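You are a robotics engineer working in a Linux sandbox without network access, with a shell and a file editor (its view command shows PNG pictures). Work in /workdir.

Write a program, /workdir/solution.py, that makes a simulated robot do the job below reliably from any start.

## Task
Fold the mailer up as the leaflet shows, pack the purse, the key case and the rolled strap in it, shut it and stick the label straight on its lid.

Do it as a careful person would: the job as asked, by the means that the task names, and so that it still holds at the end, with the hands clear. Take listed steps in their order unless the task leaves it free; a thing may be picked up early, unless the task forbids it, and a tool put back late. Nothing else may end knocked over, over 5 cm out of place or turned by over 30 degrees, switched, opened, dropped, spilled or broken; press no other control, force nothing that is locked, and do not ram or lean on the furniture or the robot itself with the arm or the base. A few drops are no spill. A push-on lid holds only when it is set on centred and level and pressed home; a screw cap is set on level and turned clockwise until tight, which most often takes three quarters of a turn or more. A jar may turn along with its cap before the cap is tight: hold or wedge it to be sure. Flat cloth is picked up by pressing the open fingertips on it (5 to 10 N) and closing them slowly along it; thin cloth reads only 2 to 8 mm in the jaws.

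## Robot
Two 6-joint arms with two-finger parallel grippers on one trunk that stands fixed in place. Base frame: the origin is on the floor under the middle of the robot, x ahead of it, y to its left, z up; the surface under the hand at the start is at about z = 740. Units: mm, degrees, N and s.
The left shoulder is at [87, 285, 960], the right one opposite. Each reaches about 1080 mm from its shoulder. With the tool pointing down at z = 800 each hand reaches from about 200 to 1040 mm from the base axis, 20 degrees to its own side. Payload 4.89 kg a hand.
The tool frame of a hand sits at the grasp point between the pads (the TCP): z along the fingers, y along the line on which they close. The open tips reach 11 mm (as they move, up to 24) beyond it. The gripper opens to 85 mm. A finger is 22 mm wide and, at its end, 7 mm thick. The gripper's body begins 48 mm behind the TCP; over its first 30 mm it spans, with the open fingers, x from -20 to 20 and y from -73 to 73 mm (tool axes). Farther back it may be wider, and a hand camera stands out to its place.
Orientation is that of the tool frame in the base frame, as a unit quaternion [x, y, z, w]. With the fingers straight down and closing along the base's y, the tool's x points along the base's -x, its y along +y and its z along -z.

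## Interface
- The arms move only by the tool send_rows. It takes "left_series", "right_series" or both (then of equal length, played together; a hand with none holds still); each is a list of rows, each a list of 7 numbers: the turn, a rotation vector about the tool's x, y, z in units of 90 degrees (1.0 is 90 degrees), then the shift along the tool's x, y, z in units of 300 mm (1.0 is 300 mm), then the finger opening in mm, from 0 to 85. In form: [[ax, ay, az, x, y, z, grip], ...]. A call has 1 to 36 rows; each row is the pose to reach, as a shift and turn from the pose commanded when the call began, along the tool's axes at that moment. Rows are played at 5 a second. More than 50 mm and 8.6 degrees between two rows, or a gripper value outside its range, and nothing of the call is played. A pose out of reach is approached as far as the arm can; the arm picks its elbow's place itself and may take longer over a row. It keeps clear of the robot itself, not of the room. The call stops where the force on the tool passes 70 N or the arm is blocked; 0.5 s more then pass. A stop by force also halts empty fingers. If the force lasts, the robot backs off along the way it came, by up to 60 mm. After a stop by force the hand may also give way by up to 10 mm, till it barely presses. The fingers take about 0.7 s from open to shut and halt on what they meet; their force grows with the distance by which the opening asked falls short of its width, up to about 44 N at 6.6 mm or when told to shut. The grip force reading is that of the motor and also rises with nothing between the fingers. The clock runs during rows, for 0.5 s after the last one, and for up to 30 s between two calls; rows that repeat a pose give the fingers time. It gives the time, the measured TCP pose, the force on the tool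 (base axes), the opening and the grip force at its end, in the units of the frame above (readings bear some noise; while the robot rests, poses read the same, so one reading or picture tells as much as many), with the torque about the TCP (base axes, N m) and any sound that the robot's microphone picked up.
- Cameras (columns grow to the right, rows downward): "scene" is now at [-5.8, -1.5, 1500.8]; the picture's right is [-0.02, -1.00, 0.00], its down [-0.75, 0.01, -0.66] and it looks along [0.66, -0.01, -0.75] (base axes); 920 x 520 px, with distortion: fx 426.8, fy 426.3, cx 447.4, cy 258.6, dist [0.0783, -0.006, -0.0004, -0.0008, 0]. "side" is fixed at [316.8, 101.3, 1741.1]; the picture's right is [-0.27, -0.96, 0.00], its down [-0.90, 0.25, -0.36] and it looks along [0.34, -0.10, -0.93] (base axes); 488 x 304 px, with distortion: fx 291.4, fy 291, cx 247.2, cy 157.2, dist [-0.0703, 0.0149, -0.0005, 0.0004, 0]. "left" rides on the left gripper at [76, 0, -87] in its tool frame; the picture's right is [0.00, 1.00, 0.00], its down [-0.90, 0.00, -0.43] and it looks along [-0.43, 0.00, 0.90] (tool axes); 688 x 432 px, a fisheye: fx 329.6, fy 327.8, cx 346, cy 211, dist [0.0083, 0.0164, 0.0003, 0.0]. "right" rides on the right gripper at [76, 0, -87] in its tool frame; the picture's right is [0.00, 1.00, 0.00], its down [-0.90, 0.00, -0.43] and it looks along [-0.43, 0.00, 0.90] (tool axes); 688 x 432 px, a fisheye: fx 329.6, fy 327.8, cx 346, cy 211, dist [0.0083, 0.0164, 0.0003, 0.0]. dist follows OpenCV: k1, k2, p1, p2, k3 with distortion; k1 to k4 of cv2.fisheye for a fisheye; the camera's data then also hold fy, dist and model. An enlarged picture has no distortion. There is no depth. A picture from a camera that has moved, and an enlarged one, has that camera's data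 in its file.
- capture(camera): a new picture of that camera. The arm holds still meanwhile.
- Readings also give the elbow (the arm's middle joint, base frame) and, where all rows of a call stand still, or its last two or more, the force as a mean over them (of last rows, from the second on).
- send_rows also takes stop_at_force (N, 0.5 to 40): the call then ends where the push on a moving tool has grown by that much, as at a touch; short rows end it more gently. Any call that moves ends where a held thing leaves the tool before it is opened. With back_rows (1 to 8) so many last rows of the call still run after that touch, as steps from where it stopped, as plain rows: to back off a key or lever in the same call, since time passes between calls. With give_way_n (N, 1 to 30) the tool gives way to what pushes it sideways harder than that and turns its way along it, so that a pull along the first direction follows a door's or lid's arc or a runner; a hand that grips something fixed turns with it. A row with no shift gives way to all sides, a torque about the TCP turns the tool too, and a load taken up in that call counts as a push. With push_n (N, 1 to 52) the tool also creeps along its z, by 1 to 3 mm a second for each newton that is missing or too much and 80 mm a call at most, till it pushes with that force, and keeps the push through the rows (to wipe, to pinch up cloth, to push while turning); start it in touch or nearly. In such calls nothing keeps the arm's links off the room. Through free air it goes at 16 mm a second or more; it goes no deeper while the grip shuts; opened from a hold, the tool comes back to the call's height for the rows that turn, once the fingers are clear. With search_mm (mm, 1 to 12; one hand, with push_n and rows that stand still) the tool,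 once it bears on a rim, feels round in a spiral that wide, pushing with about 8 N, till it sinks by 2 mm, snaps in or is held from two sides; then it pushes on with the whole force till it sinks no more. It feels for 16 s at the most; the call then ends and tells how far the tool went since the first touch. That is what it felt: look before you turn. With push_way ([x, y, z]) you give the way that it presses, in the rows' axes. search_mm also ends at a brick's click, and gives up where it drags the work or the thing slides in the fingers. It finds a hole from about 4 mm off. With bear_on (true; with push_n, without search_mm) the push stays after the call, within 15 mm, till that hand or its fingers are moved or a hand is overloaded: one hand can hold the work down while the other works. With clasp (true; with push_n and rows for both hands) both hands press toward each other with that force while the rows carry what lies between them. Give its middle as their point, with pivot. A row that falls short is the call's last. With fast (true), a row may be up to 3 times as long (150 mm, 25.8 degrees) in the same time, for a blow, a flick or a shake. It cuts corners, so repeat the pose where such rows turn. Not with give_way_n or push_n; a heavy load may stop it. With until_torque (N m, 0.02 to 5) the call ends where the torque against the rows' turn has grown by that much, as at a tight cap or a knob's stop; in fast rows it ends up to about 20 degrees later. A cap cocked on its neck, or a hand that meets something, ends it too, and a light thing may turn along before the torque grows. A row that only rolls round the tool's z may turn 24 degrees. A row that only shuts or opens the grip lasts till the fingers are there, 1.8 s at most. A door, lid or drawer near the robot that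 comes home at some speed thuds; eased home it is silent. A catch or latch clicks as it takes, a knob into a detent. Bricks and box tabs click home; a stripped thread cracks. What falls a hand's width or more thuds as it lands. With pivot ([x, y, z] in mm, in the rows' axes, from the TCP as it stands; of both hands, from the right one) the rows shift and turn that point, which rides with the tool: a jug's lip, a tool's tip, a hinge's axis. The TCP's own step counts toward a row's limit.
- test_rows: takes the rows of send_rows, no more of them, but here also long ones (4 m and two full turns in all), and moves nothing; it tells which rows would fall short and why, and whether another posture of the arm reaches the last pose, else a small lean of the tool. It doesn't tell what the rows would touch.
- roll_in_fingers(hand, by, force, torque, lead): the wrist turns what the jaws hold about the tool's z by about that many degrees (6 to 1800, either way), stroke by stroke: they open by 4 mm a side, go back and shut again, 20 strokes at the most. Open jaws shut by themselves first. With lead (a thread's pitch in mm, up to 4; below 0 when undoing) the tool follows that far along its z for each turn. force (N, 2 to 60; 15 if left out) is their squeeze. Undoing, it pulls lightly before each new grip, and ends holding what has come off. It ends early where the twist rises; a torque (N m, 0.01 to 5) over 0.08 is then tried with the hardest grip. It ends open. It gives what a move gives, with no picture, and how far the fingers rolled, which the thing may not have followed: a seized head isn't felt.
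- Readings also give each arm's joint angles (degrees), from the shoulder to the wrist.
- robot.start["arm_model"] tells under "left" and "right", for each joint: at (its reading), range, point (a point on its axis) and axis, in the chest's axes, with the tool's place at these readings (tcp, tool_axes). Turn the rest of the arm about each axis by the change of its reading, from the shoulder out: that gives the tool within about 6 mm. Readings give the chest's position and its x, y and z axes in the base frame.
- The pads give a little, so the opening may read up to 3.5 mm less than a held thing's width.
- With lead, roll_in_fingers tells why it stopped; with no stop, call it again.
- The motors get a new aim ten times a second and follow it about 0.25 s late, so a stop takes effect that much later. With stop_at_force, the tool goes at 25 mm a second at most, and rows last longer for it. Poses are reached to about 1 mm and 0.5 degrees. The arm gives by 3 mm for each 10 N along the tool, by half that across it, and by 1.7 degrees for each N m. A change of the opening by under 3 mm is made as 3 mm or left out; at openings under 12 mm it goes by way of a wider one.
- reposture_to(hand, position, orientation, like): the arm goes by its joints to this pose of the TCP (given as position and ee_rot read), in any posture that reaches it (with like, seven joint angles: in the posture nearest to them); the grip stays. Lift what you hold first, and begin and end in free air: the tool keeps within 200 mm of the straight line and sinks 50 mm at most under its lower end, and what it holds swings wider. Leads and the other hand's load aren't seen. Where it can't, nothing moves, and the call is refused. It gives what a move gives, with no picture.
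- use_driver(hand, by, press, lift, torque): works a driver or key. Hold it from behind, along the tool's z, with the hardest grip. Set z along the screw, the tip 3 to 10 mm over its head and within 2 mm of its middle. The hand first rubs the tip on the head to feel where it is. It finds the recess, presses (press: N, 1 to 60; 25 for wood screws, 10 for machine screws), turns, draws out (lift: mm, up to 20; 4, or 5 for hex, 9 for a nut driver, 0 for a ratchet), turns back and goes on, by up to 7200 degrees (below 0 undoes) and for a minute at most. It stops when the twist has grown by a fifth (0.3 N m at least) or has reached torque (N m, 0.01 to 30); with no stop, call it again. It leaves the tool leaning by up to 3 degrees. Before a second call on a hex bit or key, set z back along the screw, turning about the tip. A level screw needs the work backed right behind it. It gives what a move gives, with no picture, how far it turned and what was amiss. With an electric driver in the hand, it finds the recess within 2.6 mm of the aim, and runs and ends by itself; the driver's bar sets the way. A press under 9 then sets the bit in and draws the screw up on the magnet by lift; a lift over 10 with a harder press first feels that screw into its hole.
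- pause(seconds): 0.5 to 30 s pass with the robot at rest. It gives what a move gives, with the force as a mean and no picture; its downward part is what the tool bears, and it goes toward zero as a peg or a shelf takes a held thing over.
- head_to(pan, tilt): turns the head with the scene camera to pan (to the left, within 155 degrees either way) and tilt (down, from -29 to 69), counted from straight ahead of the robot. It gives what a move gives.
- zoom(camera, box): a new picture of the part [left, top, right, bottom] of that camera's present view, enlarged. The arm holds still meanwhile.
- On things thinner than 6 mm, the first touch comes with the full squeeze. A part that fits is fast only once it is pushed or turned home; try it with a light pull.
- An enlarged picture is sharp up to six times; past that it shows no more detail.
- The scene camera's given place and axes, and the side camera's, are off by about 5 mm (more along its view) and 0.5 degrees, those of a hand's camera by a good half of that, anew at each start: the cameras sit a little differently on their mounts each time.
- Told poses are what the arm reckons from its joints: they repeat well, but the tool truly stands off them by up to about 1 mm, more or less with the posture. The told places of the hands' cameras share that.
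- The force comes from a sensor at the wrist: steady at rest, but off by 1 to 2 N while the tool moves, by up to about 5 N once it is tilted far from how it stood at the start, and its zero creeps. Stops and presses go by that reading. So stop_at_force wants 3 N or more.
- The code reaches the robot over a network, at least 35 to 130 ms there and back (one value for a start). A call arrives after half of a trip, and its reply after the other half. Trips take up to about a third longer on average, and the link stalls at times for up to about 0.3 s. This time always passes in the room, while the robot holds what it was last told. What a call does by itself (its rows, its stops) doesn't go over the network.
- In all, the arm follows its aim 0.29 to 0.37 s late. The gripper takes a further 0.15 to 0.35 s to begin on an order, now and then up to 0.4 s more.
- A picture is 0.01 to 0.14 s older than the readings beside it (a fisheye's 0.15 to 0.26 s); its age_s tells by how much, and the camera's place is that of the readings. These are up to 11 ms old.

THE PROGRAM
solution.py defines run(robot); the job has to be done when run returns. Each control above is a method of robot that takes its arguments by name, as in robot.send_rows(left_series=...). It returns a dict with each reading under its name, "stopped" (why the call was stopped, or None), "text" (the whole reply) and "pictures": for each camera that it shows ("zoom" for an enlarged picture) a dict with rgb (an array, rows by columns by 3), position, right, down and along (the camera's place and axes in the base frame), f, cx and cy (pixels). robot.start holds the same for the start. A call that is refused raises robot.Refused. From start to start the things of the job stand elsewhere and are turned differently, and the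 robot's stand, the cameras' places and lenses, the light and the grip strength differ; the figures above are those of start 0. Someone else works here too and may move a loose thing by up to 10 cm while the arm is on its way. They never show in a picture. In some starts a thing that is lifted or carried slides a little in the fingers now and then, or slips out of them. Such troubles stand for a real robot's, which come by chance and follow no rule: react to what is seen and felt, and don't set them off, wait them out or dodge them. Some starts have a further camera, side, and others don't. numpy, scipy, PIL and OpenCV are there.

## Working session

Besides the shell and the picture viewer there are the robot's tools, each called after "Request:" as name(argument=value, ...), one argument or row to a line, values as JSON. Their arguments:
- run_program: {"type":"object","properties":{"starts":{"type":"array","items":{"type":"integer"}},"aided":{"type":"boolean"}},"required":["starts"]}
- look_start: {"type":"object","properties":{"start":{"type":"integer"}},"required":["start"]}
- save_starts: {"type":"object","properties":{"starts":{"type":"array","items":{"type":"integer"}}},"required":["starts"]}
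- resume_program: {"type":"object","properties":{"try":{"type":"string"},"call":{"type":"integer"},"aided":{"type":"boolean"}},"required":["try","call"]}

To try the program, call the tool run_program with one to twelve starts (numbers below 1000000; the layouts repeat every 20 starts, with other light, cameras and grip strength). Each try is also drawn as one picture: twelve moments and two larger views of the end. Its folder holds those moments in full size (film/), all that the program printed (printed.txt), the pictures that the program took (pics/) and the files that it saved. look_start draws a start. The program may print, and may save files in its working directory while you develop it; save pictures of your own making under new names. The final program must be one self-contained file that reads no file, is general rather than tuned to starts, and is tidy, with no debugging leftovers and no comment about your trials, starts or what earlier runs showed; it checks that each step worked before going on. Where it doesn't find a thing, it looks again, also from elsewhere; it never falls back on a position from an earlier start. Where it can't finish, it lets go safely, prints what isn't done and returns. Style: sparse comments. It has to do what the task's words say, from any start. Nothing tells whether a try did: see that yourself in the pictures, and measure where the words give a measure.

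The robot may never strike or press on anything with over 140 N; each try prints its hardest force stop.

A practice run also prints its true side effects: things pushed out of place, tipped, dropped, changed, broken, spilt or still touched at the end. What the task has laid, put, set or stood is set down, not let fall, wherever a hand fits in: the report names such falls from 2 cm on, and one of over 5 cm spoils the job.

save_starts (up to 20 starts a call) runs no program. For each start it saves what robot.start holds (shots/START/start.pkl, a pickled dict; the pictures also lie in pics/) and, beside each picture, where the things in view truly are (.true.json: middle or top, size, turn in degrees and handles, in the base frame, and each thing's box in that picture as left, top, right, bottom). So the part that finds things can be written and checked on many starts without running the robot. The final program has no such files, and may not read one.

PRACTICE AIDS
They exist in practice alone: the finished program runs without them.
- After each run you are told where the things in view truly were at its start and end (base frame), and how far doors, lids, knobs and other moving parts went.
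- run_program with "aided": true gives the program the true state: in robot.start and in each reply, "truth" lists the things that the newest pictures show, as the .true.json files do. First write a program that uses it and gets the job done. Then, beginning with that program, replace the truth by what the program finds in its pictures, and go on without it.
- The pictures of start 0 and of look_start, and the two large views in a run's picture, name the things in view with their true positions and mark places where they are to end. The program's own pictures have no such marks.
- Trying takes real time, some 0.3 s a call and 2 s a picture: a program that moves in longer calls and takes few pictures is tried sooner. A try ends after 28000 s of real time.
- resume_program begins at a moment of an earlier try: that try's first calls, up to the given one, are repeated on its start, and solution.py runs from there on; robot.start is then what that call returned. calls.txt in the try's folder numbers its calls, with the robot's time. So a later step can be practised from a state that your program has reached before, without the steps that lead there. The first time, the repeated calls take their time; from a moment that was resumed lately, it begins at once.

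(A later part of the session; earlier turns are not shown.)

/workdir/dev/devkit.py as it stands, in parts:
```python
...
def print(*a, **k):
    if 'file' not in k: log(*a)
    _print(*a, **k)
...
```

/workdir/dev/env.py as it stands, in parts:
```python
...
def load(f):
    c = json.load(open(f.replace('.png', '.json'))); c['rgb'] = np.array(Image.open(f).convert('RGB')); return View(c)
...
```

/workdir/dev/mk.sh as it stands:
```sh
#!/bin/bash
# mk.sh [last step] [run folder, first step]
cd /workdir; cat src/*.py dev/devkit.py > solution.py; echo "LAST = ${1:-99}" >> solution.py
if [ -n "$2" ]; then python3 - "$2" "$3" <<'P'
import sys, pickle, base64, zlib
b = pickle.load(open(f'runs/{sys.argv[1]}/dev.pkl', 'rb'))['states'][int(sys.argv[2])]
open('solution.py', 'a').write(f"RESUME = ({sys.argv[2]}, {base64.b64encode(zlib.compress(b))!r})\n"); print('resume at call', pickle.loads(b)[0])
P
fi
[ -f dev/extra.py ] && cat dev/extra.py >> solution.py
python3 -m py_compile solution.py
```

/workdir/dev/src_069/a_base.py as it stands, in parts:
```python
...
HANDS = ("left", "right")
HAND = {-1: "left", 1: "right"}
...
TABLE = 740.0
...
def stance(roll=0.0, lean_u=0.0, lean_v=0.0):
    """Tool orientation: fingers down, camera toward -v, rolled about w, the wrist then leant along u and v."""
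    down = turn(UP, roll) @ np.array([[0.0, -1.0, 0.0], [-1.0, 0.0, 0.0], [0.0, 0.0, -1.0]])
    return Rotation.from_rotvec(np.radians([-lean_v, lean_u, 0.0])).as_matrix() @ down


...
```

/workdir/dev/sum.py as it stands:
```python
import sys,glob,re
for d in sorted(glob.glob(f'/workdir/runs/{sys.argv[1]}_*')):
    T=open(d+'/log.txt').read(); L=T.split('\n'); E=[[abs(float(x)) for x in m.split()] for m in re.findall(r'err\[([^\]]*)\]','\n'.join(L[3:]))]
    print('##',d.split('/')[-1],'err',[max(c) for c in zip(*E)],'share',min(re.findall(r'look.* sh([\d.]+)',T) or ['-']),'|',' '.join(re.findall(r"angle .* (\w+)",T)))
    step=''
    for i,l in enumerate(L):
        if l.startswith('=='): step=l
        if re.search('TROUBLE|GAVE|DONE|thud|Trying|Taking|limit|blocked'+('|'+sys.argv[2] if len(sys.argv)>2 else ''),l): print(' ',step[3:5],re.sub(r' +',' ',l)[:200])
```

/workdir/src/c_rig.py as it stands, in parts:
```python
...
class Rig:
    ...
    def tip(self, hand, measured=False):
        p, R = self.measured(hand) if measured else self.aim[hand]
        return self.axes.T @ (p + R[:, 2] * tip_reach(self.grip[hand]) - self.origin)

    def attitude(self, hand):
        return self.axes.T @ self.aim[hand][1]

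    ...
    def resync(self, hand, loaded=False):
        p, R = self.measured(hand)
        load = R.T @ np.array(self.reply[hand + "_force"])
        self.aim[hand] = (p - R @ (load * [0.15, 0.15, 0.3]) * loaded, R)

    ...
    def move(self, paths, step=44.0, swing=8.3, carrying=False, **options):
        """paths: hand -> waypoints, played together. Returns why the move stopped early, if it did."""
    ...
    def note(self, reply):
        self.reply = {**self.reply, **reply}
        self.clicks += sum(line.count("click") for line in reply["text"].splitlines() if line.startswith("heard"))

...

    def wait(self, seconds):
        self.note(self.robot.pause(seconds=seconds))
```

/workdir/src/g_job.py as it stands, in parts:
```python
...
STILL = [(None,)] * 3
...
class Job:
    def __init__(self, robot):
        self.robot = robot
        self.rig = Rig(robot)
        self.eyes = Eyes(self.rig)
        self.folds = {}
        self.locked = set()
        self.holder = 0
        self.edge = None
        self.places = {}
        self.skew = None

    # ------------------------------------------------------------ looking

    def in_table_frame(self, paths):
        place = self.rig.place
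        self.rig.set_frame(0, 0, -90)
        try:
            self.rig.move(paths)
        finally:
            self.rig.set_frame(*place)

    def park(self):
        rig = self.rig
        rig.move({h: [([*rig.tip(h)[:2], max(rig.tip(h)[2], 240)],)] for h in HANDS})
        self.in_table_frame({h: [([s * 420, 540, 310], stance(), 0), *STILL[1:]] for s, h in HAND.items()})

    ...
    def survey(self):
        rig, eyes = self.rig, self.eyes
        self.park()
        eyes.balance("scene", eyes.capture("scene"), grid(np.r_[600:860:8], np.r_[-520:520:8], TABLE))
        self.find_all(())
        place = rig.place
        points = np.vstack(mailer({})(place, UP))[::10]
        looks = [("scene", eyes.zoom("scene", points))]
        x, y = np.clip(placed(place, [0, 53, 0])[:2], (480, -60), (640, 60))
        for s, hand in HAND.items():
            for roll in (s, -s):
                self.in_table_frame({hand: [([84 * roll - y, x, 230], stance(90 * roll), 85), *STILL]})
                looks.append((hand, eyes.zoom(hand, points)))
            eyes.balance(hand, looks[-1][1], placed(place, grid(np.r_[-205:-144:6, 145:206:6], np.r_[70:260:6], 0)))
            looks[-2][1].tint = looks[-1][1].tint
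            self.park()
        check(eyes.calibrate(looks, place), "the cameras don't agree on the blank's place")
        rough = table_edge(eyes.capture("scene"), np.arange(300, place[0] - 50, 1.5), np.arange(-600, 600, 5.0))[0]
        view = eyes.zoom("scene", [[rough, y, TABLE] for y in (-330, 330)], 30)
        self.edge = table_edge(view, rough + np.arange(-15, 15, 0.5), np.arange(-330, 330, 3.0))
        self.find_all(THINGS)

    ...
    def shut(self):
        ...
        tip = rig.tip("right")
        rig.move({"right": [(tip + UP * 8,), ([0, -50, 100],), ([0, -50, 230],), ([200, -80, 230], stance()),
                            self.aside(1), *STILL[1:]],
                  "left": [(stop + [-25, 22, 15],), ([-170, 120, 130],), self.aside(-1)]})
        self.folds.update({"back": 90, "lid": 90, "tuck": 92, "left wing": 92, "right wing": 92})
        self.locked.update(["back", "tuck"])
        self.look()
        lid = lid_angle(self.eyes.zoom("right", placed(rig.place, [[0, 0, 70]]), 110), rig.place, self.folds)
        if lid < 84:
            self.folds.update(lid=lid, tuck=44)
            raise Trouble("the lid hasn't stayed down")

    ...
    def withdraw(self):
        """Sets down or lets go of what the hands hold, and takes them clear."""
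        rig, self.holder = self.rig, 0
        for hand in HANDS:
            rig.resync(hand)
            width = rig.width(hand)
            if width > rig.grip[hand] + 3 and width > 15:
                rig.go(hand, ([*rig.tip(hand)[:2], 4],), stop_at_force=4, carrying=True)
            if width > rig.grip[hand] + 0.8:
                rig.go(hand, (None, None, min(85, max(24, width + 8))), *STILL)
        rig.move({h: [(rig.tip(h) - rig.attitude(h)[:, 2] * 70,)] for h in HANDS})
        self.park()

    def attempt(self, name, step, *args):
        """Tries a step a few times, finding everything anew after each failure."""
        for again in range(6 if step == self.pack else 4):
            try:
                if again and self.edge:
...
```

Request:
run_program(
  starts=[3004,7013,8014,9015,10017,11018,12019,13000],
  aided=true,
)

```text
start 3004: the program ran to its end; ended at 36 s after 29 calls; force stops 0; side effects: none; picture: runs/074_start3004/film.png
truly, at the start (base frame, mm): mailer middle [619.0, 61.0, 741.0], turned -128.0 degrees; purse middle [660.0, 383.0, 758.0], turned -84.0 degrees; mailer inside top [622.0, 58.0, 743.0], turned -128.0 degrees; key case middle [745.0, 384.0, 758.0], turned -95.0 degrees; rolled strap middle [830.0, 385.0, 759.0], turned 90.0 degrees; label middle [576.0, -242.0, 815.0], turned -90.0 degrees; mailer right outer wall middle [544.0, -35.0, 741.0], turned to -0.0 degrees (shut 90.0, open 0.0); mailer right wall top middle [525.0, -59.0, 741.0], turned to 0.0 degrees (shut 90.0, open 0.0); mailer right back ear middle [612.0, -78.0, 741.0], turned to 0.0 degrees (shut 90.0, open 0.0); mailer right inner wall middle [507.0, -83.0, 741.0], turned to 0.0 degrees (shut 90.0, open 0.0); mailer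 right front ear middle [486.0, 20.0, 741.0], turned to -0.0 degrees (shut 90.0, open 0.0); mailer back wall middle [683.0, 11.0, 741.0], turned to -0.0 degrees (shut 90.0, open 0.0); mailer right lid wing middle [684.0, -119.0, 741.0], turned to 0.0 degrees (shut 90.0, open 0.0); mailer front wall middle [554.0, 111.0, 741.0], turned to 0.0 degrees (shut 90.0, open 0.0); label feeder middle [636.0, -241.0, 777.0], turned -90.0 degrees; order board middle [745.0, 384.0, 744.0], turned -90.0 degrees
truly, at the end (base frame, mm): mailer middle [619.0, 61.0, 741.0], turned -128.0 degrees; purse middle [660.0, 383.0, 758.0], turned -84.0 degrees; mailer inside top [622.0, 58.0, 743.0], turned -128.0 degrees; key case middle [745.0, 384.0, 758.0], turned -95.0 degrees; rolled strap middle [830.0, 385.0, 759.0], turned 90.0 degrees; label middle [576.0, -242.0, 815.0], turned -90.0 degrees; label feeder middle [636.0, -241.0, 777.0], turned -90.0 degrees
truly, parts that move: mailer right outer wall turns from 90 (shut) to 0 (open) degrees: -0 at the start, -0 to -0 on the way, -0 at the end; mailer right wall top turns from 90 (shut) to 0 (open) degrees: 0 at the start, 0 to 0 on the way, 0 at the end; mailer right back ear turns from 90 (shut) to 0 (open) degrees: 0 at the start, 0 to 0 on the way, 0 at the end; mailer right inner wall turns from 90 (shut) to 0 (open) degrees: 0 at the start, 0 to 0 on the way, 0 at the end; mailer right front ear turns from 90 (shut) to 0 (open) degrees: -0 at the start, -0 to -0 on the way, -0 at the end; mailer back wall turns from 90 (shut) to 0 (open) degrees: -0 at the start, -0 to -0 on the way, -0 at the end; mailer right lid wing turns from 90 (shut) to 0 (open) degrees: 0 at the start, 0 to 0 on the way, 0 at the end; mailer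 front wall turns from 90 (shut) to 0 (open) degrees: 0 at the start, 0 to 0 on the way, 0 at the end
Trying to survey the table: a pose was out of reach
Taking the hands clear: a pose was out of reach
Trying to survey the table: a pose was out of reach
Taking the hands clear: a pose was out of reach
Trying to survey the table: a pose was out of reach
Taking the hands clear: a pose was out of reach
Trying to survey the table: a pose was out of reach
Taking the hands clear: a pose was out of reach

start 7013: the program ran to its end; ended at 33 s after 27 calls; force stops 0; side effects: none; picture: runs/074_start7013/film.png
truly, at the start (base frame, mm): mailer middle [625.0, -47.0, 741.0], turned -78.0 degrees; purse middle [792.0, 372.0, 758.0], turned 100.0 degrees; mailer inside top [629.0, -46.0, 743.0], turned -78.0 degrees; key case middle [708.0, 366.0, 758.0], turned 89.0 degrees; rolled strap middle [623.0, 361.0, 759.0], turned -86.0 degrees; label middle [719.0, -238.0, 815.0], turned -126.0 degrees; mailer right outer wall middle [649.0, -165.0, 741.0], turned to -0.0 degrees (shut 90.0, open 0.0); mailer right front ear middle [569.0, -174.0, 741.0], turned to -0.0 degrees (shut 90.0, open 0.0); mailer right wall top middle [656.0, -195.0, 741.0], turned to 0.0 degrees (shut 90.0, open 0.0); mailer front wall middle [545.0, -63.0, 741.0], turned to 0.0 degrees (shut 90.0, open 0.0); mailer right inner wall middle [662.0, -225.0, 741.0], turned to 0.0 degrees (shut 90.0, open 0.0); mailer right back ear middle [726.0, -142.0, 741.0], turned to 0.0 degrees (shut 90.0, open 0.0); mailer back wall middle [705.0, -30.0, 741.0], turned to -0.0 degrees (shut 90.0, open 0.0); label feeder middle [768.0, -273.0, 777.0], turned -126.0 degrees; mailer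 right lid wing middle [804.0, -114.0, 741.0], turned to 0.0 degrees (shut 90.0, open 0.0); mailer left front ear middle [523.0, 48.0, 741.0], turned to -0.0 degrees (shut 90.0, open 0.0)
truly, at the end (base frame, mm): mailer middle [625.0, -47.0, 741.0], turned -78.0 degrees; purse middle [792.0, 372.0, 758.0], turned 100.0 degrees; mailer inside top [629.0, -46.0, 743.0], turned -78.0 degrees; key case middle [708.0, 366.0, 758.0], turned 89.0 degrees; rolled strap middle [623.0, 361.0, 759.0], turned -86.0 degrees; label middle [719.0, -238.0, 815.0], turned -126.0 degrees
truly, parts that move: mailer right outer wall turns from 90 (shut) to 0 (open) degrees: -0 at the start, -0 to -0 on the way, -0 at the end; mailer right front ear turns from 90 (shut) to 0 (open) degrees: -0 at the start, -0 to -0 on the way, -0 at the end; mailer right wall top turns from 90 (shut) to 0 (open) degrees: 0 at the start, 0 to 0 on the way, 0 at the end; mailer front wall turns from 90 (shut) to 0 (open) degrees: 0 at the start, 0 to 0 on the way, 0 at the end; mailer right inner wall turns from 90 (shut) to 0 (open) degrees: 0 at the start, 0 to 0 on the way, 0 at the end; mailer right back ear turns from 90 (shut) to 0 (open) degrees: 0 at the start, 0 to 0 on the way, 0 at the end; mailer back wall turns from 90 (shut) to 0 (open) degrees: -0 at the start, -0 to -0 on the way, -0 at the end; mailer right lid wing turns from 90 (shut) to 0 (open) degrees: 0 at the start, 0 to 0 on the way, 0 at the end
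Trying to survey the table: a pose was out of reach
Taking the hands clear: a pose was out of reach
Trying to survey the table: a pose was out of reach
Taking the hands clear: a pose was out of reach
Trying to survey the table: a pose was out of reach
Taking the hands clear: a pose was out of reach
Trying to survey the table: a pose was out of reach
Taking the hands clear: a pose was out of reach

start 8014: the program ran to its end; ended at 607 s after 256 calls; force stops 0; side effects: none; picture: runs/074_start8014/film.png
truly, at the start (base frame, mm): mailer middle [684.0, 69.0, 741.0], turned -105.0 degrees; purse middle [702.0, 385.0, 758.0], turned -81.0 degrees; mailer inside top [688.0, 68.0, 743.0], turned -105.0 degrees; key case middle [787.0, 389.0, 758.0], turned -92.0 degrees; rolled strap middle [872.0, 394.0, 759.0], turned 93.0 degrees; label middle [752.0, -240.0, 815.0], turned -94.0 degrees; mailer right inner wall middle [636.0, -106.0, 741.0], turned to 0.0 degrees (shut 90.0, open 0.0); mailer right wall top middle [644.0, -77.0, 741.0], turned to 0.0 degrees (shut 90.0, open 0.0); mailer right outer wall middle [652.0, -47.0, 741.0], turned to -0.0 degrees (shut 90.0, open 0.0); mailer right front ear middle [577.0, -19.0, 741.0], turned to -0.0 degrees (shut 90.0, open 0.0); mailer right back ear middle [731.0, -61.0, 741.0], turned to 0.0 degrees (shut 90.0, open 0.0); label feeder middle [811.0, -244.0, 777.0], turned -94.0 degrees; mailer left front ear middle [637.0, 200.0, 741.0], turned to -0.0 degrees (shut 90.0, open 0.0); mailer right lid wing middle [814.0, -72.0, 741.0], turned to 0.0 degrees (shut 90.0, open 0.0); mailer left inner wall middle [733.0, 245.0, 741.0], turned to 0.0 degrees (shut 90.0, open 0.0); mailer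 front wall middle [606.0, 91.0, 741.0], turned to -0.0 degrees (shut 90.0, open 0.0)
truly, at the end (base frame, mm): mailer middle [645.0, 5.0, 741.0], turned -90.0 degrees; purse middle [630.0, 45.0, 752.0], turned 0.0 degrees; mailer inside top [649.0, 5.0, 743.0], turned -90.0 degrees; key case middle [680.0, 5.0, 752.0], turned -90.0 degrees; rolled strap middle [630.0, -31.0, 753.0], turned 93.0 degrees; label middle [646.0, -16.0, 796.0], turned -89.0 degrees; order board middle [787.0, 389.0, 744.0], turned -87.0 degrees; mailer left wall top middle [644.0, 95.0, 796.0], turned to 93.3 degrees (shut 90.0, open 0.0); label feeder middle [811.0, -244.0, 777.0], turned -94.0 degrees; mailer right wall top middle [646.0, -86.0, 796.0], turned to 92.1 degrees (shut 90.0, open 0.0)
truly, parts that move: mailer right inner wall turns from 90 (shut) to 0 (open) degrees: 0 at the start, -0.1 to 110.8 on the way, 87.1 at the end; mailer right wall top turns from 90 (shut) to 0 (open) degrees: 0 at the start, 0 to 93.9 on the way, 92.1 at the end; mailer right outer wall turns from 90 (shut) to 0 (open) degrees: -0 at the start, -0 to 90.5 on the way, 89.5 at the end; mailer right front ear turns from 90 (shut) to 0 (open) degrees: -0 at the start, -21.4 to 90.7 on the way, 89.5 at the end; mailer right back ear turns from 90 (shut) to 0 (open) degrees: 0 at the start, -28.7 to 90.3 on the way, 89.5 at the end; mailer left front ear turns from 90 (shut) to 0 (open) degrees: -0 at the start, -21.4 to 90.1 on the way, 89.5 at the end; mailer right lid wing turns from 90 (shut) to 0 (open) degrees: 0 at the start, 0 to 163.9 on the way, 94.8 at the end; mailer left inner wall turns from 90 (shut) to 0 (open) degrees: 0 at the start, 0 to 107.9 on the way, 85.9 at the end

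start 9015: the program ran to its end; ended at 34 s after 29 calls; force stops 0; side effects: none; picture: runs/074_start9015/film.png
truly, at the start (base frame, mm): mailer middle [632.0, 46.0, 741.0], turned -106.0 degrees; purse middle [711.0, 411.0, 758.0], turned 93.0 degrees; mailer inside top [636.0, 45.0, 743.0], turned -106.0 degrees; key case middle [626.0, 416.0, 758.0], turned 82.0 degrees; rolled strap middle [541.0, 421.0, 759.0], turned -93.0 degrees; label middle [670.0, -239.0, 815.0], turned -112.0 degrees; mailer right inner wall middle [582.0, -129.0, 741.0], turned to 0.0 degrees (shut 90.0, open 0.0); order board middle [626.0, 416.0, 744.0], turned 87.0 degrees; mailer right wall top middle [590.0, -100.0, 741.0], turned to 0.0 degrees (shut 90.0, open 0.0); mailer right outer wall middle [599.0, -70.0, 741.0], turned to -0.0 degrees (shut 90.0, open 0.0); mailer right front ear middle [524.0, -41.0, 741.0], turned to -0.0 degrees (shut 90.0, open 0.0); mailer right back ear middle [678.0, -85.0, 741.0], turned to 0.0 degrees (shut 90.0, open 0.0); label feeder middle [725.0, -262.0, 777.0], turned -112.0 degrees; mailer front wall middle [554.0, 68.0, 741.0], turned to 0.0 degrees (shut 90.0, open 0.0); mailer right lid wing middle [760.0, -97.0, 741.0], turned to 0.0 degrees (shut 90.0, open 0.0); mailer back wall middle [710.0, 23.0, 741.0], turned to -0.0 degrees (shut 90.0, open 0.0)
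truly, at the end (base frame, mm): mailer middle [632.0, 46.0, 741.0], turned -106.0 degrees; purse middle [711.0, 411.0, 758.0], turned 93.0 degrees; mailer inside top [636.0, 45.0, 743.0], turned -106.0 degrees; key case middle [626.0, 416.0, 758.0], turned 82.0 degrees; rolled strap middle [541.0, 421.0, 759.0], turned -93.0 degrees; label middle [670.0, -239.0, 815.0], turned -112.0 degrees; label feeder middle [725.0, -262.0, 777.0], turned -112.0 degrees
truly, parts that move: mailer right inner wall turns from 90 (shut) to 0 (open) degrees: 0 at the start, 0 to 0 on the way, 0 at the end; mailer right wall top turns from 90 (shut) to 0 (open) degrees: 0 at the start, 0 to 0 on the way, 0 at the end; mailer right outer wall turns from 90 (shut) to 0 (open) degrees: -0 at the start, -0 to -0 on the way, -0 at the end; mailer right front ear turns from 90 (shut) to 0 (open) degrees: -0 at the start, -0 to -0 on the way, -0 at the end; mailer right back ear turns from 90 (shut) to 0 (open) degrees: 0 at the start, 0 to 0 on the way, 0 at the end; mailer front wall turns from 90 (shut) to 0 (open) degrees: 0 at the start, 0 to 0 on the way, 0 at the end; mailer right lid wing turns from 90 (shut) to 0 (open) degrees: 0 at the start, 0 to 0 on the way, 0 at the end; mailer back wall turns from 90 (shut) to 0 (open) degrees: -0 at the start, -0 to -0 on the way, -0 at the end
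Trying to survey the table: a pose was out of reach
Taking the hands clear: a pose was out of reach
Trying to survey the table: a pose was out of reach
Taking the hands clear: a pose was out of reach
Trying to survey the table: a pose was out of reach
Taking the hands clear: a pose was out of reach
Trying to survey the table: a pose was out of reach
Taking the hands clear: a pose was out of reach

start 10017: the program ran to its end; ended at 612 s after 256 calls; force stops 0; side effects: none; picture: runs/074_start10017/film.png
truly, at the start (base frame, mm): mailer middle [621.0, -69.0, 741.0], turned -94.0 degrees; purse middle [830.0, 273.0, 758.0], turned 99.0 degrees; mailer inside top [625.0, -70.0, 743.0], turned -94.0 degrees; key case middle [745.0, 269.0, 758.0], turned 88.0 degrees; rolled strap middle [660.0, 264.0, 759.0], turned -87.0 degrees; label middle [707.0, -266.0, 815.0], turned -120.0 degrees; mailer right front ear middle [532.0, -177.0, 741.0], turned to -0.0 degrees (shut 90.0, open 0.0); mailer front wall middle [540.0, -63.0, 741.0], turned to 0.0 degrees (shut 90.0, open 0.0); mailer right outer wall middle [612.0, -190.0, 741.0], turned to -0.0 degrees (shut 90.0, open 0.0); mailer right wall top middle [610.0, -221.0, 741.0], turned to 0.0 degrees (shut 90.0, open 0.0); mailer right inner wall middle [607.0, -251.0, 741.0], turned to 0.0 degrees (shut 90.0, open 0.0); mailer right back ear middle [692.0, -188.0, 741.0], turned to 0.0 degrees (shut 90.0, open 0.0); mailer back wall middle [702.0, -75.0, 741.0], turned to -0.0 degrees (shut 90.0, open 0.0); mailer left front ear middle [549.0, 50.0, 741.0], turned to -0.0 degrees (shut 90.0, open 0.0); mailer left outer wall middle [630.0, 51.0, 741.0], turned to -0.0 degrees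 (shut 90.0, open 0.0); label feeder middle [759.0, -296.0, 777.0], turned -120.0 degrees
truly, at the end (base frame, mm): mailer middle [551.0, 7.0, 741.0], turned -90.0 degrees; purse middle [537.0, 47.0, 752.0], turned 180.0 degrees; mailer inside top [555.0, 7.0, 743.0], turned -90.0 degrees; key case middle [586.0, 8.0, 752.0], turned 90.0 degrees; rolled strap middle [534.0, -26.0, 753.0], turned -87.0 degrees; label middle [553.0, -13.0, 796.0], turned -91.0 degrees; label feeder middle [759.0, -296.0, 777.0], turned -120.0 degrees; order board middle [745.0, 269.0, 744.0], turned 93.0 degrees; mailer left wall top middle [552.0, 97.0, 796.0], turned to 93.3 degrees (shut 90.0, open 0.0); mailer right wall top middle [551.0, -83.0, 796.0], turned to 93.1 degrees (shut 90.0, open 0.0); mailer left outer wall middle [552.0, 101.0, 769.0], turned to 89.5 degrees (shut 90.0, open 0.0); flannel middle [846.0, 495.0, 761.0], its own corners [[867.0, 484.0, 741.0], [771.0, 517.0, 741.0], [902.0, 422.0, 769.0], [976.0, 438.0, 745.0]], 25% lying open; mailer left front ear middle [521.0, 97.0, 768.0], turned to 89.5 degrees (shut 90.0, open 0.0); mailer left inner wall middle [552.0, 94.0, 769.0], turned to 85.9 degrees (shut 90.0, open 0.0); mailer left back ear middle [582.0, 97.0, 767.0], turned to 89.5 degrees (shut 90.0, open 0.0); mailer left lid wing middle [552.0, 87.0, 774.0], turned to 95.2 degrees (shut 90.0, open 0.0)
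truly, parts that move: mailer right front ear turns from 90 (shut) to 0 (open) degrees: -0 at the start, -19.1 to 89.9 on the way, 89.5 at the end; mailer front wall turns from 90 (shut) to 0 (open) degrees: 0 at the start, 0 to 143.1 on the way, 89.4 at the end; mailer right outer wall turns from 90 (shut) to 0 (open) degrees: -0 at the start, -0 to 90.4 on the way, 89.5 at the end; mailer right wall top turns from 90 (shut) to 0 (open) degrees: 0 at the start, 0 to 94.5 on the way, 93.1 at the end; mailer right inner wall turns from 90 (shut) to 0 (open) degrees: 0 at the start, 0 to 107.1 on the way, 86.2 at the end; mailer right back ear turns from 90 (shut) to 0 (open) degrees: 0 at the start, -27.8 to 89.9 on the way, 89.5 at the end; mailer back wall turns from 90 (shut) to 0 (open) degrees: -0 at the start, -0 to 148.1 on the way, 91 at the end; mailer left front ear turns from 90 (shut) to 0 (open) degrees: -0 at the start, -19.1 to 90 on the way, 89.5 at the end

start 11018: the program ran to its end; ended at 48 s after 33 calls; force stops 0; side effects: none; picture: runs/074_start11018/film.png
truly, at the start (base frame, mm): mailer middle [597.0, 71.0, 741.0], turned -84.0 degrees; purse middle [822.0, 329.0, 758.0], turned 74.0 degrees; mailer inside top [601.0, 71.0, 743.0], turned -84.0 degrees; key case middle [743.0, 361.0, 758.0], turned 63.0 degrees; rolled strap middle [665.0, 393.0, 759.0], turned -112.0 degrees; label middle [627.0, -300.0, 815.0], turned -91.0 degrees; mailer right inner wall middle [616.0, -110.0, 741.0], turned to 0.0 degrees (shut 90.0, open 0.0); mailer right wall top middle [613.0, -80.0, 741.0], turned to 0.0 degrees (shut 90.0, open 0.0); mailer right outer wall middle [610.0, -49.0, 741.0], turned to -0.0 degrees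 (shut 90.0, open 0.0); mailer right back ear middle [688.0, -33.0, 741.0], turned to 0.0 degrees (shut 90.0, open 0.0); mailer right front ear middle [529.0, -50.0, 741.0], turned to -0.0 degrees (shut 90.0, open 0.0); mailer left inner wall middle [577.0, 252.0, 741.0], turned to 0.0 degrees (shut 90.0, open 0.0); label feeder middle [687.0, -302.0, 777.0], turned -91.0 degrees; order board middle [743.0, 361.0, 744.0], turned 68.0 degrees; mailer left wall top middle [581.0, 222.0, 741.0], turned to 0.0 degrees (shut 90.0, open 0.0); mailer right lid wing middle [769.0, -13.0, 741.0], turned to 0.0 degrees (shut 90.0, open 0.0)
truly, at the end (base frame, mm): mailer middle [597.0, 71.0, 741.0], turned -84.0 degrees; purse middle [822.0, 329.0, 758.0], turned 74.0 degrees; mailer inside top [601.0, 71.0, 743.0], turned -84.0 degrees; key case middle [743.0, 361.0, 758.0], turned 63.0 degrees; rolled strap middle [665.0, 393.0, 759.0], turned -112.0 degrees; label middle [627.0, -300.0, 815.0], turned -91.0 degrees; mailer left inner wall middle [577.0, 252.0, 741.0], turned to 0.0 degrees (shut 90.0, open 0.0); mailer left wall top middle [581.0, 222.0, 741.0], turned to 0.0 degrees (shut 90.0, open 0.0); order board middle [743.0, 361.0, 744.0], turned 68.0 degrees; mailer left outer wall middle [584.0, 191.0, 741.0], turned to -0.0 degrees (shut 90.0, open 0.0); mailer left front ear middle [505.0, 175.0, 741.0], turned to -0.0 degrees (shut 90.0, open 0.0)
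truly, parts that move: mailer right inner wall turns from 90 (shut) to 0 (open) degrees: 0 at the start, 0 to 0 on the way, 0 at the end; mailer right wall top turns from 90 (shut) to 0 (open) degrees: 0 at the start, 0 to 0 on the way, 0 at the end; mailer right outer wall turns from 90 (shut) to 0 (open) degrees: -0 at the start, -0 to -0 on the way, -0 at the end; mailer right back ear turns from 90 (shut) to 0 (open) degrees: 0 at the start, 0 to 0 on the way, 0 at the end; mailer right front ear turns from 90 (shut) to 0 (open) degrees: -0 at the start, -0 to -0 on the way, -0 at the end; mailer left inner wall turns from 90 (shut) to 0 (open) degrees: 0 at the start, 0 to 0 on the way, 0 at the end; mailer left wall top turns from 90 (shut) to 0 (open) degrees: 0 at the start, 0 to 0 on the way, 0 at the end; mailer right lid wing turns from 90 (shut) to 0 (open) degrees: 0 at the start, 0 to 0 on the way, 0 at the end
Trying to survey the table: a pose was out of reach
Taking the hands clear: a pose was out of reach
Trying to survey the table: a pose was out of reach
Taking the hands clear: a pose was out of reach
Trying to survey the table: a pose was out of reach
Taking the hands clear: a pose was out of reach
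Trying to survey the table: a pose was out of reach
Taking the hands clear: a pose was out of reach

start 12019: the program ran to its end; ended at 46 s after 35 calls; force stops 0; side effects: none; picture: runs/074_start12019/film.png
truly, at the start (base frame, mm): mailer middle [697.0, -22.0, 741.0], turned -123.0 degrees; purse middle [722.0, 445.0, 758.0], turned 176.0 degrees; mailer inside top [700.0, -24.0, 743.0], turned -123.0 degrees; key case middle [707.0, 361.0, 758.0], turned 165.0 degrees; rolled strap middle [692.0, 278.0, 759.0], turned -10.0 degrees; label middle [666.0, -299.0, 815.0], turned -126.0 degrees; mailer right front ear middle [568.0, -74.0, 741.0], turned to -0.0 degrees (shut 90.0, open 0.0); mailer right wall top middle [614.0, -150.0, 741.0], turned to 0.0 degrees (shut 90.0, open 0.0); mailer right inner wall middle [598.0, -175.0, 741.0], turned to 0.0 degrees (shut 90.0, open 0.0); mailer right outer wall middle [631.0, -124.0, 741.0], turned to -0.0 degrees (shut 90.0, open 0.0); mailer front wall middle [629.0, 22.0, 741.0], turned to 0.0 degrees (shut 90.0, open 0.0); order board middle [707.0, 361.0, 744.0], turned 170.0 degrees; mailer right back ear middle [702.0, -161.0, 741.0], turned to 0.0 degrees (shut 90.0, open 0.0); mailer back wall middle [765.0, -67.0, 741.0], turned to -0.0 degrees (shut 90.0, open 0.0); label feeder middle [715.0, -335.0, 777.0], turned -126.0 degrees; mailer right lid wing middle [778.0, -196.0, 741.0], turned to 0.0 degrees (shut 90.0, open 0.0)
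truly, at the end (base frame, mm): mailer middle [697.0, -22.0, 741.0], turned -123.0 degrees; purse middle [722.0, 445.0, 758.0], turned 176.0 degrees; mailer inside top [700.0, -24.0, 743.0], turned -123.0 degrees; key case middle [707.0, 361.0, 758.0], turned 165.0 degrees; rolled strap middle [692.0, 278.0, 759.0], turned -10.0 degrees; label middle [666.0, -299.0, 815.0], turned -126.0 degrees; order board middle [707.0, 361.0, 744.0], turned 170.0 degrees
truly, parts that move: mailer right front ear turns from 90 (shut) to 0 (open) degrees: -0 at the start, -0 to -0 on the way, -0 at the end; mailer right wall top turns from 90 (shut) to 0 (open) degrees: 0 at the start, 0 to 0 on the way, 0 at the end; mailer right inner wall turns from 90 (shut) to 0 (open) degrees: 0 at the start, 0 to 0 on the way, 0 at the end; mailer right outer wall turns from 90 (shut) to 0 (open) degrees: -0 at the start, -0 to -0 on the way, -0 at the end; mailer front wall turns from 90 (shut) to 0 (open) degrees: 0 at the start, 0 to 0 on the way, 0 at the end; mailer right back ear turns from 90 (shut) to 0 (open) degrees: 0 at the start, 0 to 0 on the way, 0 at the end; mailer back wall turns from 90 (shut) to 0 (open) degrees: -0 at the start, -0 to -0 on the way, -0 at the end; mailer right lid wing turns from 90 (shut) to 0 (open) degrees: 0 at the start, 0 to 0 on the way, 0 at the end
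Trying to survey the table: a pose was out of reach
Taking the hands clear: a pose was out of reach
Trying to survey the table: a pose was out of reach
Taking the hands clear: a pose was out of reach
Trying to survey the table: a pose was out of reach
Taking the hands clear: a pose was out of reach
Trying to survey the table: a pose was out of reach
Taking the hands clear: a pose was out of reach

start 13000: the program ran to its end; ended at 37 s after 29 calls; force stops 0; side effects: none; picture: runs/074_start13000/film.png
truly, at the start (base frame, mm): mailer middle [637.0, 42.0, 741.0], turned -81.0 degrees; purse middle [617.0, 347.0, 758.0], turned -77.0 degrees; mailer inside top [641.0, 43.0, 743.0], turned -81.0 degrees; key case middle [702.0, 357.0, 758.0], turned -88.0 degrees; rolled strap middle [786.0, 366.0, 759.0], turned 97.0 degrees; label middle [633.0, -272.0, 815.0], turned -82.0 degrees; mailer right front ear middle [575.0, -82.0, 741.0], turned to -0.0 degrees (shut 90.0, open 0.0); mailer right wall top middle [660.0, -108.0, 741.0], turned to 0.0 degrees (shut 90.0, open 0.0); mailer right outer wall middle [655.0, -77.0, 741.0], turned to -0.0 degrees (shut 90.0, open 0.0); mailer right inner wall middle [665.0, -138.0, 741.0], turned to 0.0 degrees (shut 90.0, open 0.0); mailer front wall middle [557.0, 30.0, 741.0], turned to -0.0 degrees (shut 90.0, open 0.0); label feeder middle [692.0, -263.0, 777.0], turned -82.0 degrees; mailer right back ear middle [734.0, -58.0, 741.0], turned to 0.0 degrees (shut 90.0, open 0.0); mailer back wall middle [718.0, 54.0, 741.0], turned to -0.0 degrees (shut 90.0, open 0.0); mailer left inner wall middle [610.0, 222.0, 741.0], turned to 0.0 degrees (shut 90.0, open 0.0); mailer left front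 ear middle [541.0, 142.0, 741.0], turned to -0.0 degrees (shut 90.0, open 0.0)
truly, at the end (base frame, mm): mailer middle [637.0, 42.0, 741.0], turned -81.0 degrees; purse middle [617.0, 347.0, 758.0], turned -77.0 degrees; mailer inside top [641.0, 43.0, 743.0], turned -81.0 degrees; key case middle [702.0, 357.0, 758.0], turned -88.0 degrees; rolled strap middle [786.0, 366.0, 759.0], turned 97.0 degrees; label middle [633.0, -272.0, 815.0], turned -82.0 degrees; label feeder middle [692.0, -263.0, 777.0], turned -82.0 degrees
truly, parts that move: mailer right front ear turns from 90 (shut) to 0 (open) degrees: -0 at the start, -0 to -0 on the way, -0 at the end; mailer right wall top turns from 90 (shut) to 0 (open) degrees: 0 at the start, 0 to 0 on the way, 0 at the end; mailer right outer wall turns from 90 (shut) to 0 (open) degrees: -0 at the start, -0 to -0 on the way, -0 at the end; mailer right inner wall turns from 90 (shut) to 0 (open) degrees: 0 at the start, 0 to 0 on the way, 0 at the end; mailer front wall turns from 90 (shut) to 0 (open) degrees: -0 at the start, -0 to -0 on the way, -0 at the end; mailer right back ear turns from 90 (shut) to 0 (open) degrees: 0 at the start, 0 to 0 on the way, 0 at the end; mailer back wall turns from 90 (shut) to 0 (open) degrees: -0 at the start, -0 to -0 on the way, -0 at the end; mailer left inner wall turns from 90 (shut) to 0 (open) degrees: 0 at the start, 0 to 0 on the way, 0 at the end
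Trying to survey the table: a pose was out of reach
Taking the hands clear: a pose was out of reach
Trying to survey the table: a pose was out of reach
Taking the hands clear: a pose was out of reach
Trying to survey the table: a pose was out of reach
Taking the hands clear: a pose was out of reach
Trying to survey the table: a pose was out of reach
Taking the hands clear: a pose was out of reach
```

```bash
cd /workdir; head -12 runs/074_start7013/moves.txt | cut -c1-130; head -8 runs/074_start7013/log.txt | cut -c1-260; python3 dev/sum.py 074 | grep -v -E "Trying to survey|Taking"; head -12 runs/074_start8014/moves.txt | cut -c1-130;
```

```text
#1 t2 park:771 L[-329.  601.  286.]F[ 0.1  0.2 -0.1]w85.2 R[132. 612. 240.]F[ 0.1 -0.7  0.2]w85.2
#2 t4 park:772 L[-420.  540.  310.]F[ 0.8 -0.1 -0.1]w0.0 R[420. 540. 310.]F[-0.4 -0.6  0.1]w0.0
#4 t5 park:771 L[-420.  540.  310.]F[1.  0.3 0.3]w0.0 R[420. 541. 310.]F[-0.4 -0.7 -0.1]w0.0
#5 t7 park:772 L[-420.  540.  310.]F[ 0.5 -0.   0. ]w0.0 R[420. 540. 310.]F[-0.5 -0.3 -0.1]w0.0
#9 t12 survey:832 L[-51. 640. 229.]F[-0.2 -0.6  0.2]w85.2
#11 t16 survey:832 L[ 57. 640. 230.]F[0.2 0.2 0. ]w85.2
#12 t17 withdraw:1322 L[ 18.  18. 300.]F[0.5 0.2 0.1]w85.2 R[ 353. -152.  380.]F[ 0.1 -0.3 -0.5]w0.0
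#13 t18 park:771 L[ 18.  18. 300.]F[0.5 0.1 0. ]w85.2 R[ 353. -152.  380.]F[ 0.1 -0.4 -0.7]w0.0
#14 t19 park:772 L[ 56. 638. 287.]F[ 0.4 -0.1 -0.1]w80.4 R[420. 539. 345.]F[-0.  -0.6  0.2]w0.0
#15 t21 park:771 L[ 17.  17. 287.]F[ 0.9 -0.3  0.1]w0.0 R[ 353. -152.  345.]F[-0.1 -0.4  0. ]w0.0
#16 t22 park:772 L[ 55. 637. 287.]F[ 0.4 -0.   0.2]w0.0 R[420. 540. 310.]F[-0.3 -0.9  0.9]w0.0
#17 t23 withdraw:1322 L[ 17.  16. 356.]F[ 0.6  0.1 -0.4]w0.0 R[ 355. -151.  380.]F[ 0.   0.1 -0.4]w0.0
== 0 survey the table call 0 t0
  look#7 find_all [617.9 -43.5 -78.5] err[-4.9 -6.2 -0.5] sh0.43  | 
    #11 > left hand out of reach, approached as far as the arm can: row 15 (row 15: joint 6 at its end (1 is at the shoulder); short by 6.0 mm and 8.0 degrees)
Trying to survey the table: a pose was out of reach
    #14 > left hand out of reach, approached as far as the arm can: row 1 (row 1: joint 6 at its end (1 is at the shoulder); short by 25.0 mm and 8.0 degrees)
Taking the hands clear: a pose was out of reach
    #16 > left hand out of reach, approached as far as the arm can: row 1 (row 1: joint 6 at its end (1 is at the shoulder); short by 25.0 mm and 8.0 degrees)
Trying to survey the table: a pose was out of reach
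## 074_start10017 err [1.0, 2.3, 0.5] share 0.51 | 86 84 86 84 86 42 94 96 84
  22 DONE 611.0
## 074_start11018 err [] share 0.45 | 
  0  GAVE UP
## 074_start12019 err [] share 0.94 | 
  0  GAVE UP
## 074_start13000 err [] share 0.87 | 
  0  GAVE UP
## 074_start3004 err [] share 0.96 | 
  0  GAVE UP
## 074_start7013 err [] share 0.43 | 
  0  GAVE UP
## 074_start8014 err [0.8, 2.7, 0.6] share 0.51 | 86 84 86 84 84 42 94 96 90
  22 DONE 606.2
## 074_start9015 err [] share 0.86 | 
  0  GAVE UP
#1 t2 park:771 L[-404.  502.  269.]F[ 0.1  0.1 -0.1]w85.2 R[163. 604. 294.]F[0.  0.1 0. ]w85.2
#2 t4 park:772 L[-420.  540.  310.]F[ 0.   0.5 -0.2]w0.0 R[421. 540. 310.]F[-0.3  0.3  0. ]w0.0
#4 t5 park:771 L[-420.  540.  310.]F[ 0.1  0.8 -0.2]w0.0 R[420. 540. 310.]F[-0.4  0.3  0. ]w0.0
#5 t6 park:772 L[-420.  540.  310.]F[ 0.1  0.4 -0.3]w0.0 R[419. 540. 310.]F[-0.1  0.2 -0.3]w0.0
#9 t11 survey:832 L[-144.  640.  229.]F[ 0.3  0.5 -0.6]w85.2
#11 t17 survey:832 L[ 24. 640. 231.]F[-0.1  0.2 -0.4]w85.2
#13 t18 park:771 L[114. -22. 240.]F[ 0.2  0.3 -0.5]w85.2 R[522. -16. 310.]F[-0.  -0.2 -0.1]w0.0
#14 t21 park:772 L[-421.  540.  308.]F[ 0.3  0.2 -0.5]w0.0 R[420. 540. 310.]F[ 0.   0.  -0.1]w0.0
#15 t25 survey:832 R[ 24. 639. 229.]F[-0.  -0.5  0. ]w84.9
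#17 t30 survey:832 R[-144.  639.  230.]F[ 0.1 -0.3 -0.1]w84.9
#19 t31 park:771 L[-288. -234.  309.]F[-0.3  0.5  0.2]w0.0 R[-48. -67. 240.]F[-0.1  0.3  0. ]w84.9
#20 t35 park:772 L[-420.  540.  310.]F[ 0.1  0.7 -0.1]w0.0 R[420. 537. 308.]F[-0.5  0.3  0.1]w0.0
```

```bash
cd /workdir && python3 - <<'E'
p='src/g_job.py'; s=open(p).read()
def rep(a,b):
    global s
    assert s.count(a)==1,(a,s.count(a)); s=s.replace(a,b)
rep('''                self.in_table_frame({hand: [([84 * roll - y, x, 230], stance(90 * roll), 85), *STILL]})
''','''                self.in_table_frame({hand: [([-y, x, 240], stance(), 85),
                                            ([84 * roll - y, x, 230], stance(90 * roll)), *STILL]})
''')
rep('if lid < 84:','if lid < 75:')
rep('''        rig.move({h: [(rig.tip(h) - rig.attitude(h)[:, 2] * 70,)] for h in HANDS})
        self.park()
''','''        try:
            rig.move({h: [(rig.tip(h) - rig.attitude(h)[:, 2] * 70,)] for h in HANDS})
            self.park()
        except Trouble:
            for s, hand in HAND.items():
                rig.unwind(hand, [540, -s * 420, TABLE + 330])
''')
rep('''        self.start_joints''' if False else '''        self.skew = None

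    # ---''','''        self.skew = None

    # ---''')
open(p,'w').write(s)
p='src/c_rig.py'; s=open(p).read()
rep('''    def wait(self, seconds):''','''    def unwind(self, hand, position):
        """Goes by the joints to a place in the base frame, in the posture that the arm began in."""
        start = self.robot.start
        self.note(self.robot.reposture_to(hand=hand, position=position, orientation=[0, 1, 0, 0],
                                          like=list(start[hand + "_joint angles"])))
        self.resync(hand)

    def wait(self, seconds):''')
open(p,'w').write(s)
E
python3 - <<'E'
import pickle; s=pickle.load(open('/workdir/shots/0/start.pkl','rb')); print([k for k in s], s['left_joint angles'])
E
cat > dev/extra.py <<'E'
_sv = Job.survey; N = [0]
def survey(self):
    N[0] += 1
    if N[0] == 1:
        self.in_table_frame({'left': [([0, 640, 230], stance(-90)), ([0, 640, 230], stance(-170)), ([0, 640, 230], stance(110))]})
    _sv(self)
Job.survey = survey
E
dev/mk.sh 0
```

```text
['stopped', 'text', 'clock', 'left_position', 'left_ee_rot', 'left_force', 'left_wrist_torque', 'left_grip_width', 'left_gripper_force', 'left_joint angles', 'left_elbow', 'right_position', 'right_ee_rot', 'right_force', 'right_wrist_torque', 'right_grip_width', 'right_gripper_force', 'right_joint angles', 'right_elbow', 'chest position', 'chest axes', 'head pan, tilt', 'pictures', 'arm_model'] [-11.1, -5.8, 0.0, 108.7, 102.9, 90.0, -11.1]
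```

Request:
run_program(
  starts=[7013],
  aided=true,
)

```text
start 7013: the program ran to its end; ended at 67 s after 37 calls; force stops 0; side effects: none; picture: runs/075_start7013/film.png
truly, at the start (base frame, mm): mailer middle [625.0, -47.0, 741.0], turned -78.0 degrees; purse middle [792.0, 372.0, 758.0], turned 100.0 degrees; mailer inside top [629.0, -46.0, 743.0], turned -78.0 degrees; key case middle [708.0, 366.0, 758.0], turned 89.0 degrees; rolled strap middle [623.0, 361.0, 759.0], turned -86.0 degrees; label middle [719.0, -238.0, 815.0], turned -126.0 degrees; mailer right outer wall middle [649.0, -165.0, 741.0], turned to -0.0 degrees (shut 90.0, open 0.0); mailer right front ear middle [569.0, -174.0, 741.0], turned to -0.0 degrees (shut 90.0, open 0.0); mailer right wall top middle [656.0, -195.0, 741.0], turned to 0.0 degrees (shut 90.0, open 0.0); mailer front wall middle [545.0, -63.0, 741.0], turned to 0.0 degrees (shut 90.0, open 0.0); mailer right inner wall middle [662.0, -225.0, 741.0], turned to 0.0 degrees (shut 90.0, open 0.0); mailer right back ear middle [726.0, -142.0, 741.0], turned to 0.0 degrees (shut 90.0, open 0.0); mailer back wall middle [705.0, -30.0, 741.0], turned to -0.0 degrees (shut 90.0, open 0.0); label feeder middle [768.0, -273.0, 777.0], turned -126.0 degrees; mailer right lid wing middle [804.0, -114.0, 741.0], turned to 0.0 degrees (shut 90.0, open 0.0); mailer left front ear middle [523.0, 48.0, 741.0], turned to -0.0 degrees (shut 90.0, open 0.0)
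truly, at the end (base frame, mm): mailer middle [625.0, -47.0, 741.0], turned -78.0 degrees; purse middle [792.0, 372.0, 758.0], turned 100.0 degrees; mailer inside top [629.0, -46.0, 743.0], turned -78.0 degrees; key case middle [708.0, 366.0, 758.0], turned 89.0 degrees; rolled strap middle [623.0, 361.0, 759.0], turned -86.0 degrees; label middle [719.0, -238.0, 815.0], turned -126.0 degrees; order board middle [708.0, 366.0, 744.0], turned 94.0 degrees; label feeder middle [768.0, -273.0, 777.0], turned -126.0 degrees; mailer right inner wall middle [662.0, -225.0, 741.0], turned to 0.0 degrees (shut 90.0, open 0.0); mailer right front ear middle [569.0, -174.0, 741.0], turned to -0.0 degrees (shut 90.0, open 0.0); mailer right wall top middle [656.0, -195.0, 741.0], turned to 0.0 degrees (shut 90.0, open 0.0); mailer right outer wall middle [649.0, -165.0, 741.0], turned to -0.0 degrees (shut 90.0, open 0.0); mailer left inner wall middle [588.0, 132.0, 741.0], turned to 0.0 degrees (shut 90.0, open 0.0)
truly, parts that move: mailer right outer wall turns from 90 (shut) to 0 (open) degrees: -0 at the start, -0 to -0 on the way, -0 at the end; mailer right front ear turns from 90 (shut) to 0 (open) degrees: -0 at the start, -0 to -0 on the way, -0 at the end; mailer right wall top turns from 90 (shut) to 0 (open) degrees: 0 at the start, 0 to 0 on the way, 0 at the end; mailer front wall turns from 90 (shut) to 0 (open) degrees: 0 at the start, 0 to 0 on the way, 0 at the end; mailer right inner wall turns from 90 (shut) to 0 (open) degrees: 0 at the start, 0 to 0 on the way, 0 at the end; mailer right back ear turns from 90 (shut) to 0 (open) degrees: 0 at the start, 0 to 0 on the way, 0 at the end; mailer back wall turns from 90 (shut) to 0 (open) degrees: -0 at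 the start, -0 to -0 on the way, -0 at the end; mailer right lid wing turns from 90 (shut) to 0 (open) degrees: 0 at the start, 0 to 0 on the way, 0 at the end
Trying to survey the table: a pose was out of reach
```

```bash
cd /workdir && cut -c1-200 runs/075_start7013/log.txt; cut -c1-110 runs/075_start7013/moves.txt | head -8; rm dev/extra.py
```

```text
== 0 survey the table call 0 t0
    #1 > left hand out of reach, approached as far as the arm can: row 26 (row 26: joint 6 at its end (1 is at the shoulder); short by 2.0 mm and 9.0 degrees)
Trying to survey the table: a pose was out of reach
    #4 > left hand out of reach, approached as far as the arm can: row 1 (row 1: joint 6 at its end (1 is at the shoulder); short by 21.0 mm and 8.0 degrees)
  look#13 find_all [617.9 -43.5 -78.5] err[-4.8 -6.2 -0.5] sh0.43  | 
  look#32 find_all [624.3 -45.9 -78.3] err[-1.2 -0.5 -0.3] sh0.96  | 
#1 t6 survey:1470 L[  2. 645. 230.]F[ 8.6 26.1 -2.1]w85.2
#2 t7 withdraw:1331 L[  3. 644. 299.]F[ 7.5 25.1 -1.2]w85.2 R[128. 604. 300.]F[ -8.1 -25.9   0.7]w85.7
#3 t8 park:778 L[  3. 644. 300.]F[ 7.2 25.1 -1.2]w85.2 R[128. 604. 300.]F[ -7.9 -25.7   0.8]w85.7
#4 t9 park:779 L[  2. 638. 287.]F[0.  0.5 0.6]w81.3 R[167. 602. 293.]F[-0.6 -0.4 -0.2]w74.5
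#7 t17 park:778 L[-420.  540.  306.]F[-0.1  0.  -0.1]w0.0 R[420. 540. 306.]F[-0.1 -0.2 -0.1]w0.0
#8 t18 park:779 L[-420.  540.  309.]F[ 0.1  0.3 -0.3]w0.0 R[420. 541. 310.]F[-0.1 -0.5 -0.5]w0.0
#10 t20 park:778 L[-420.  540.  309.]F[0.  0.1 0.1]w0.0 R[420. 541. 310.]F[-0.  -0.4 -0.2]w0.0
#11 t21 park:779 L[-420.  540.  311.]F[ 0.5 -0.1 -0.2]w0.0 R[420. 539. 310.]F[ 0.4 -0.9 -0.1]w0.0
```

```bash
cd /workdir && dev/mk.sh
```

```text
(no output)
```

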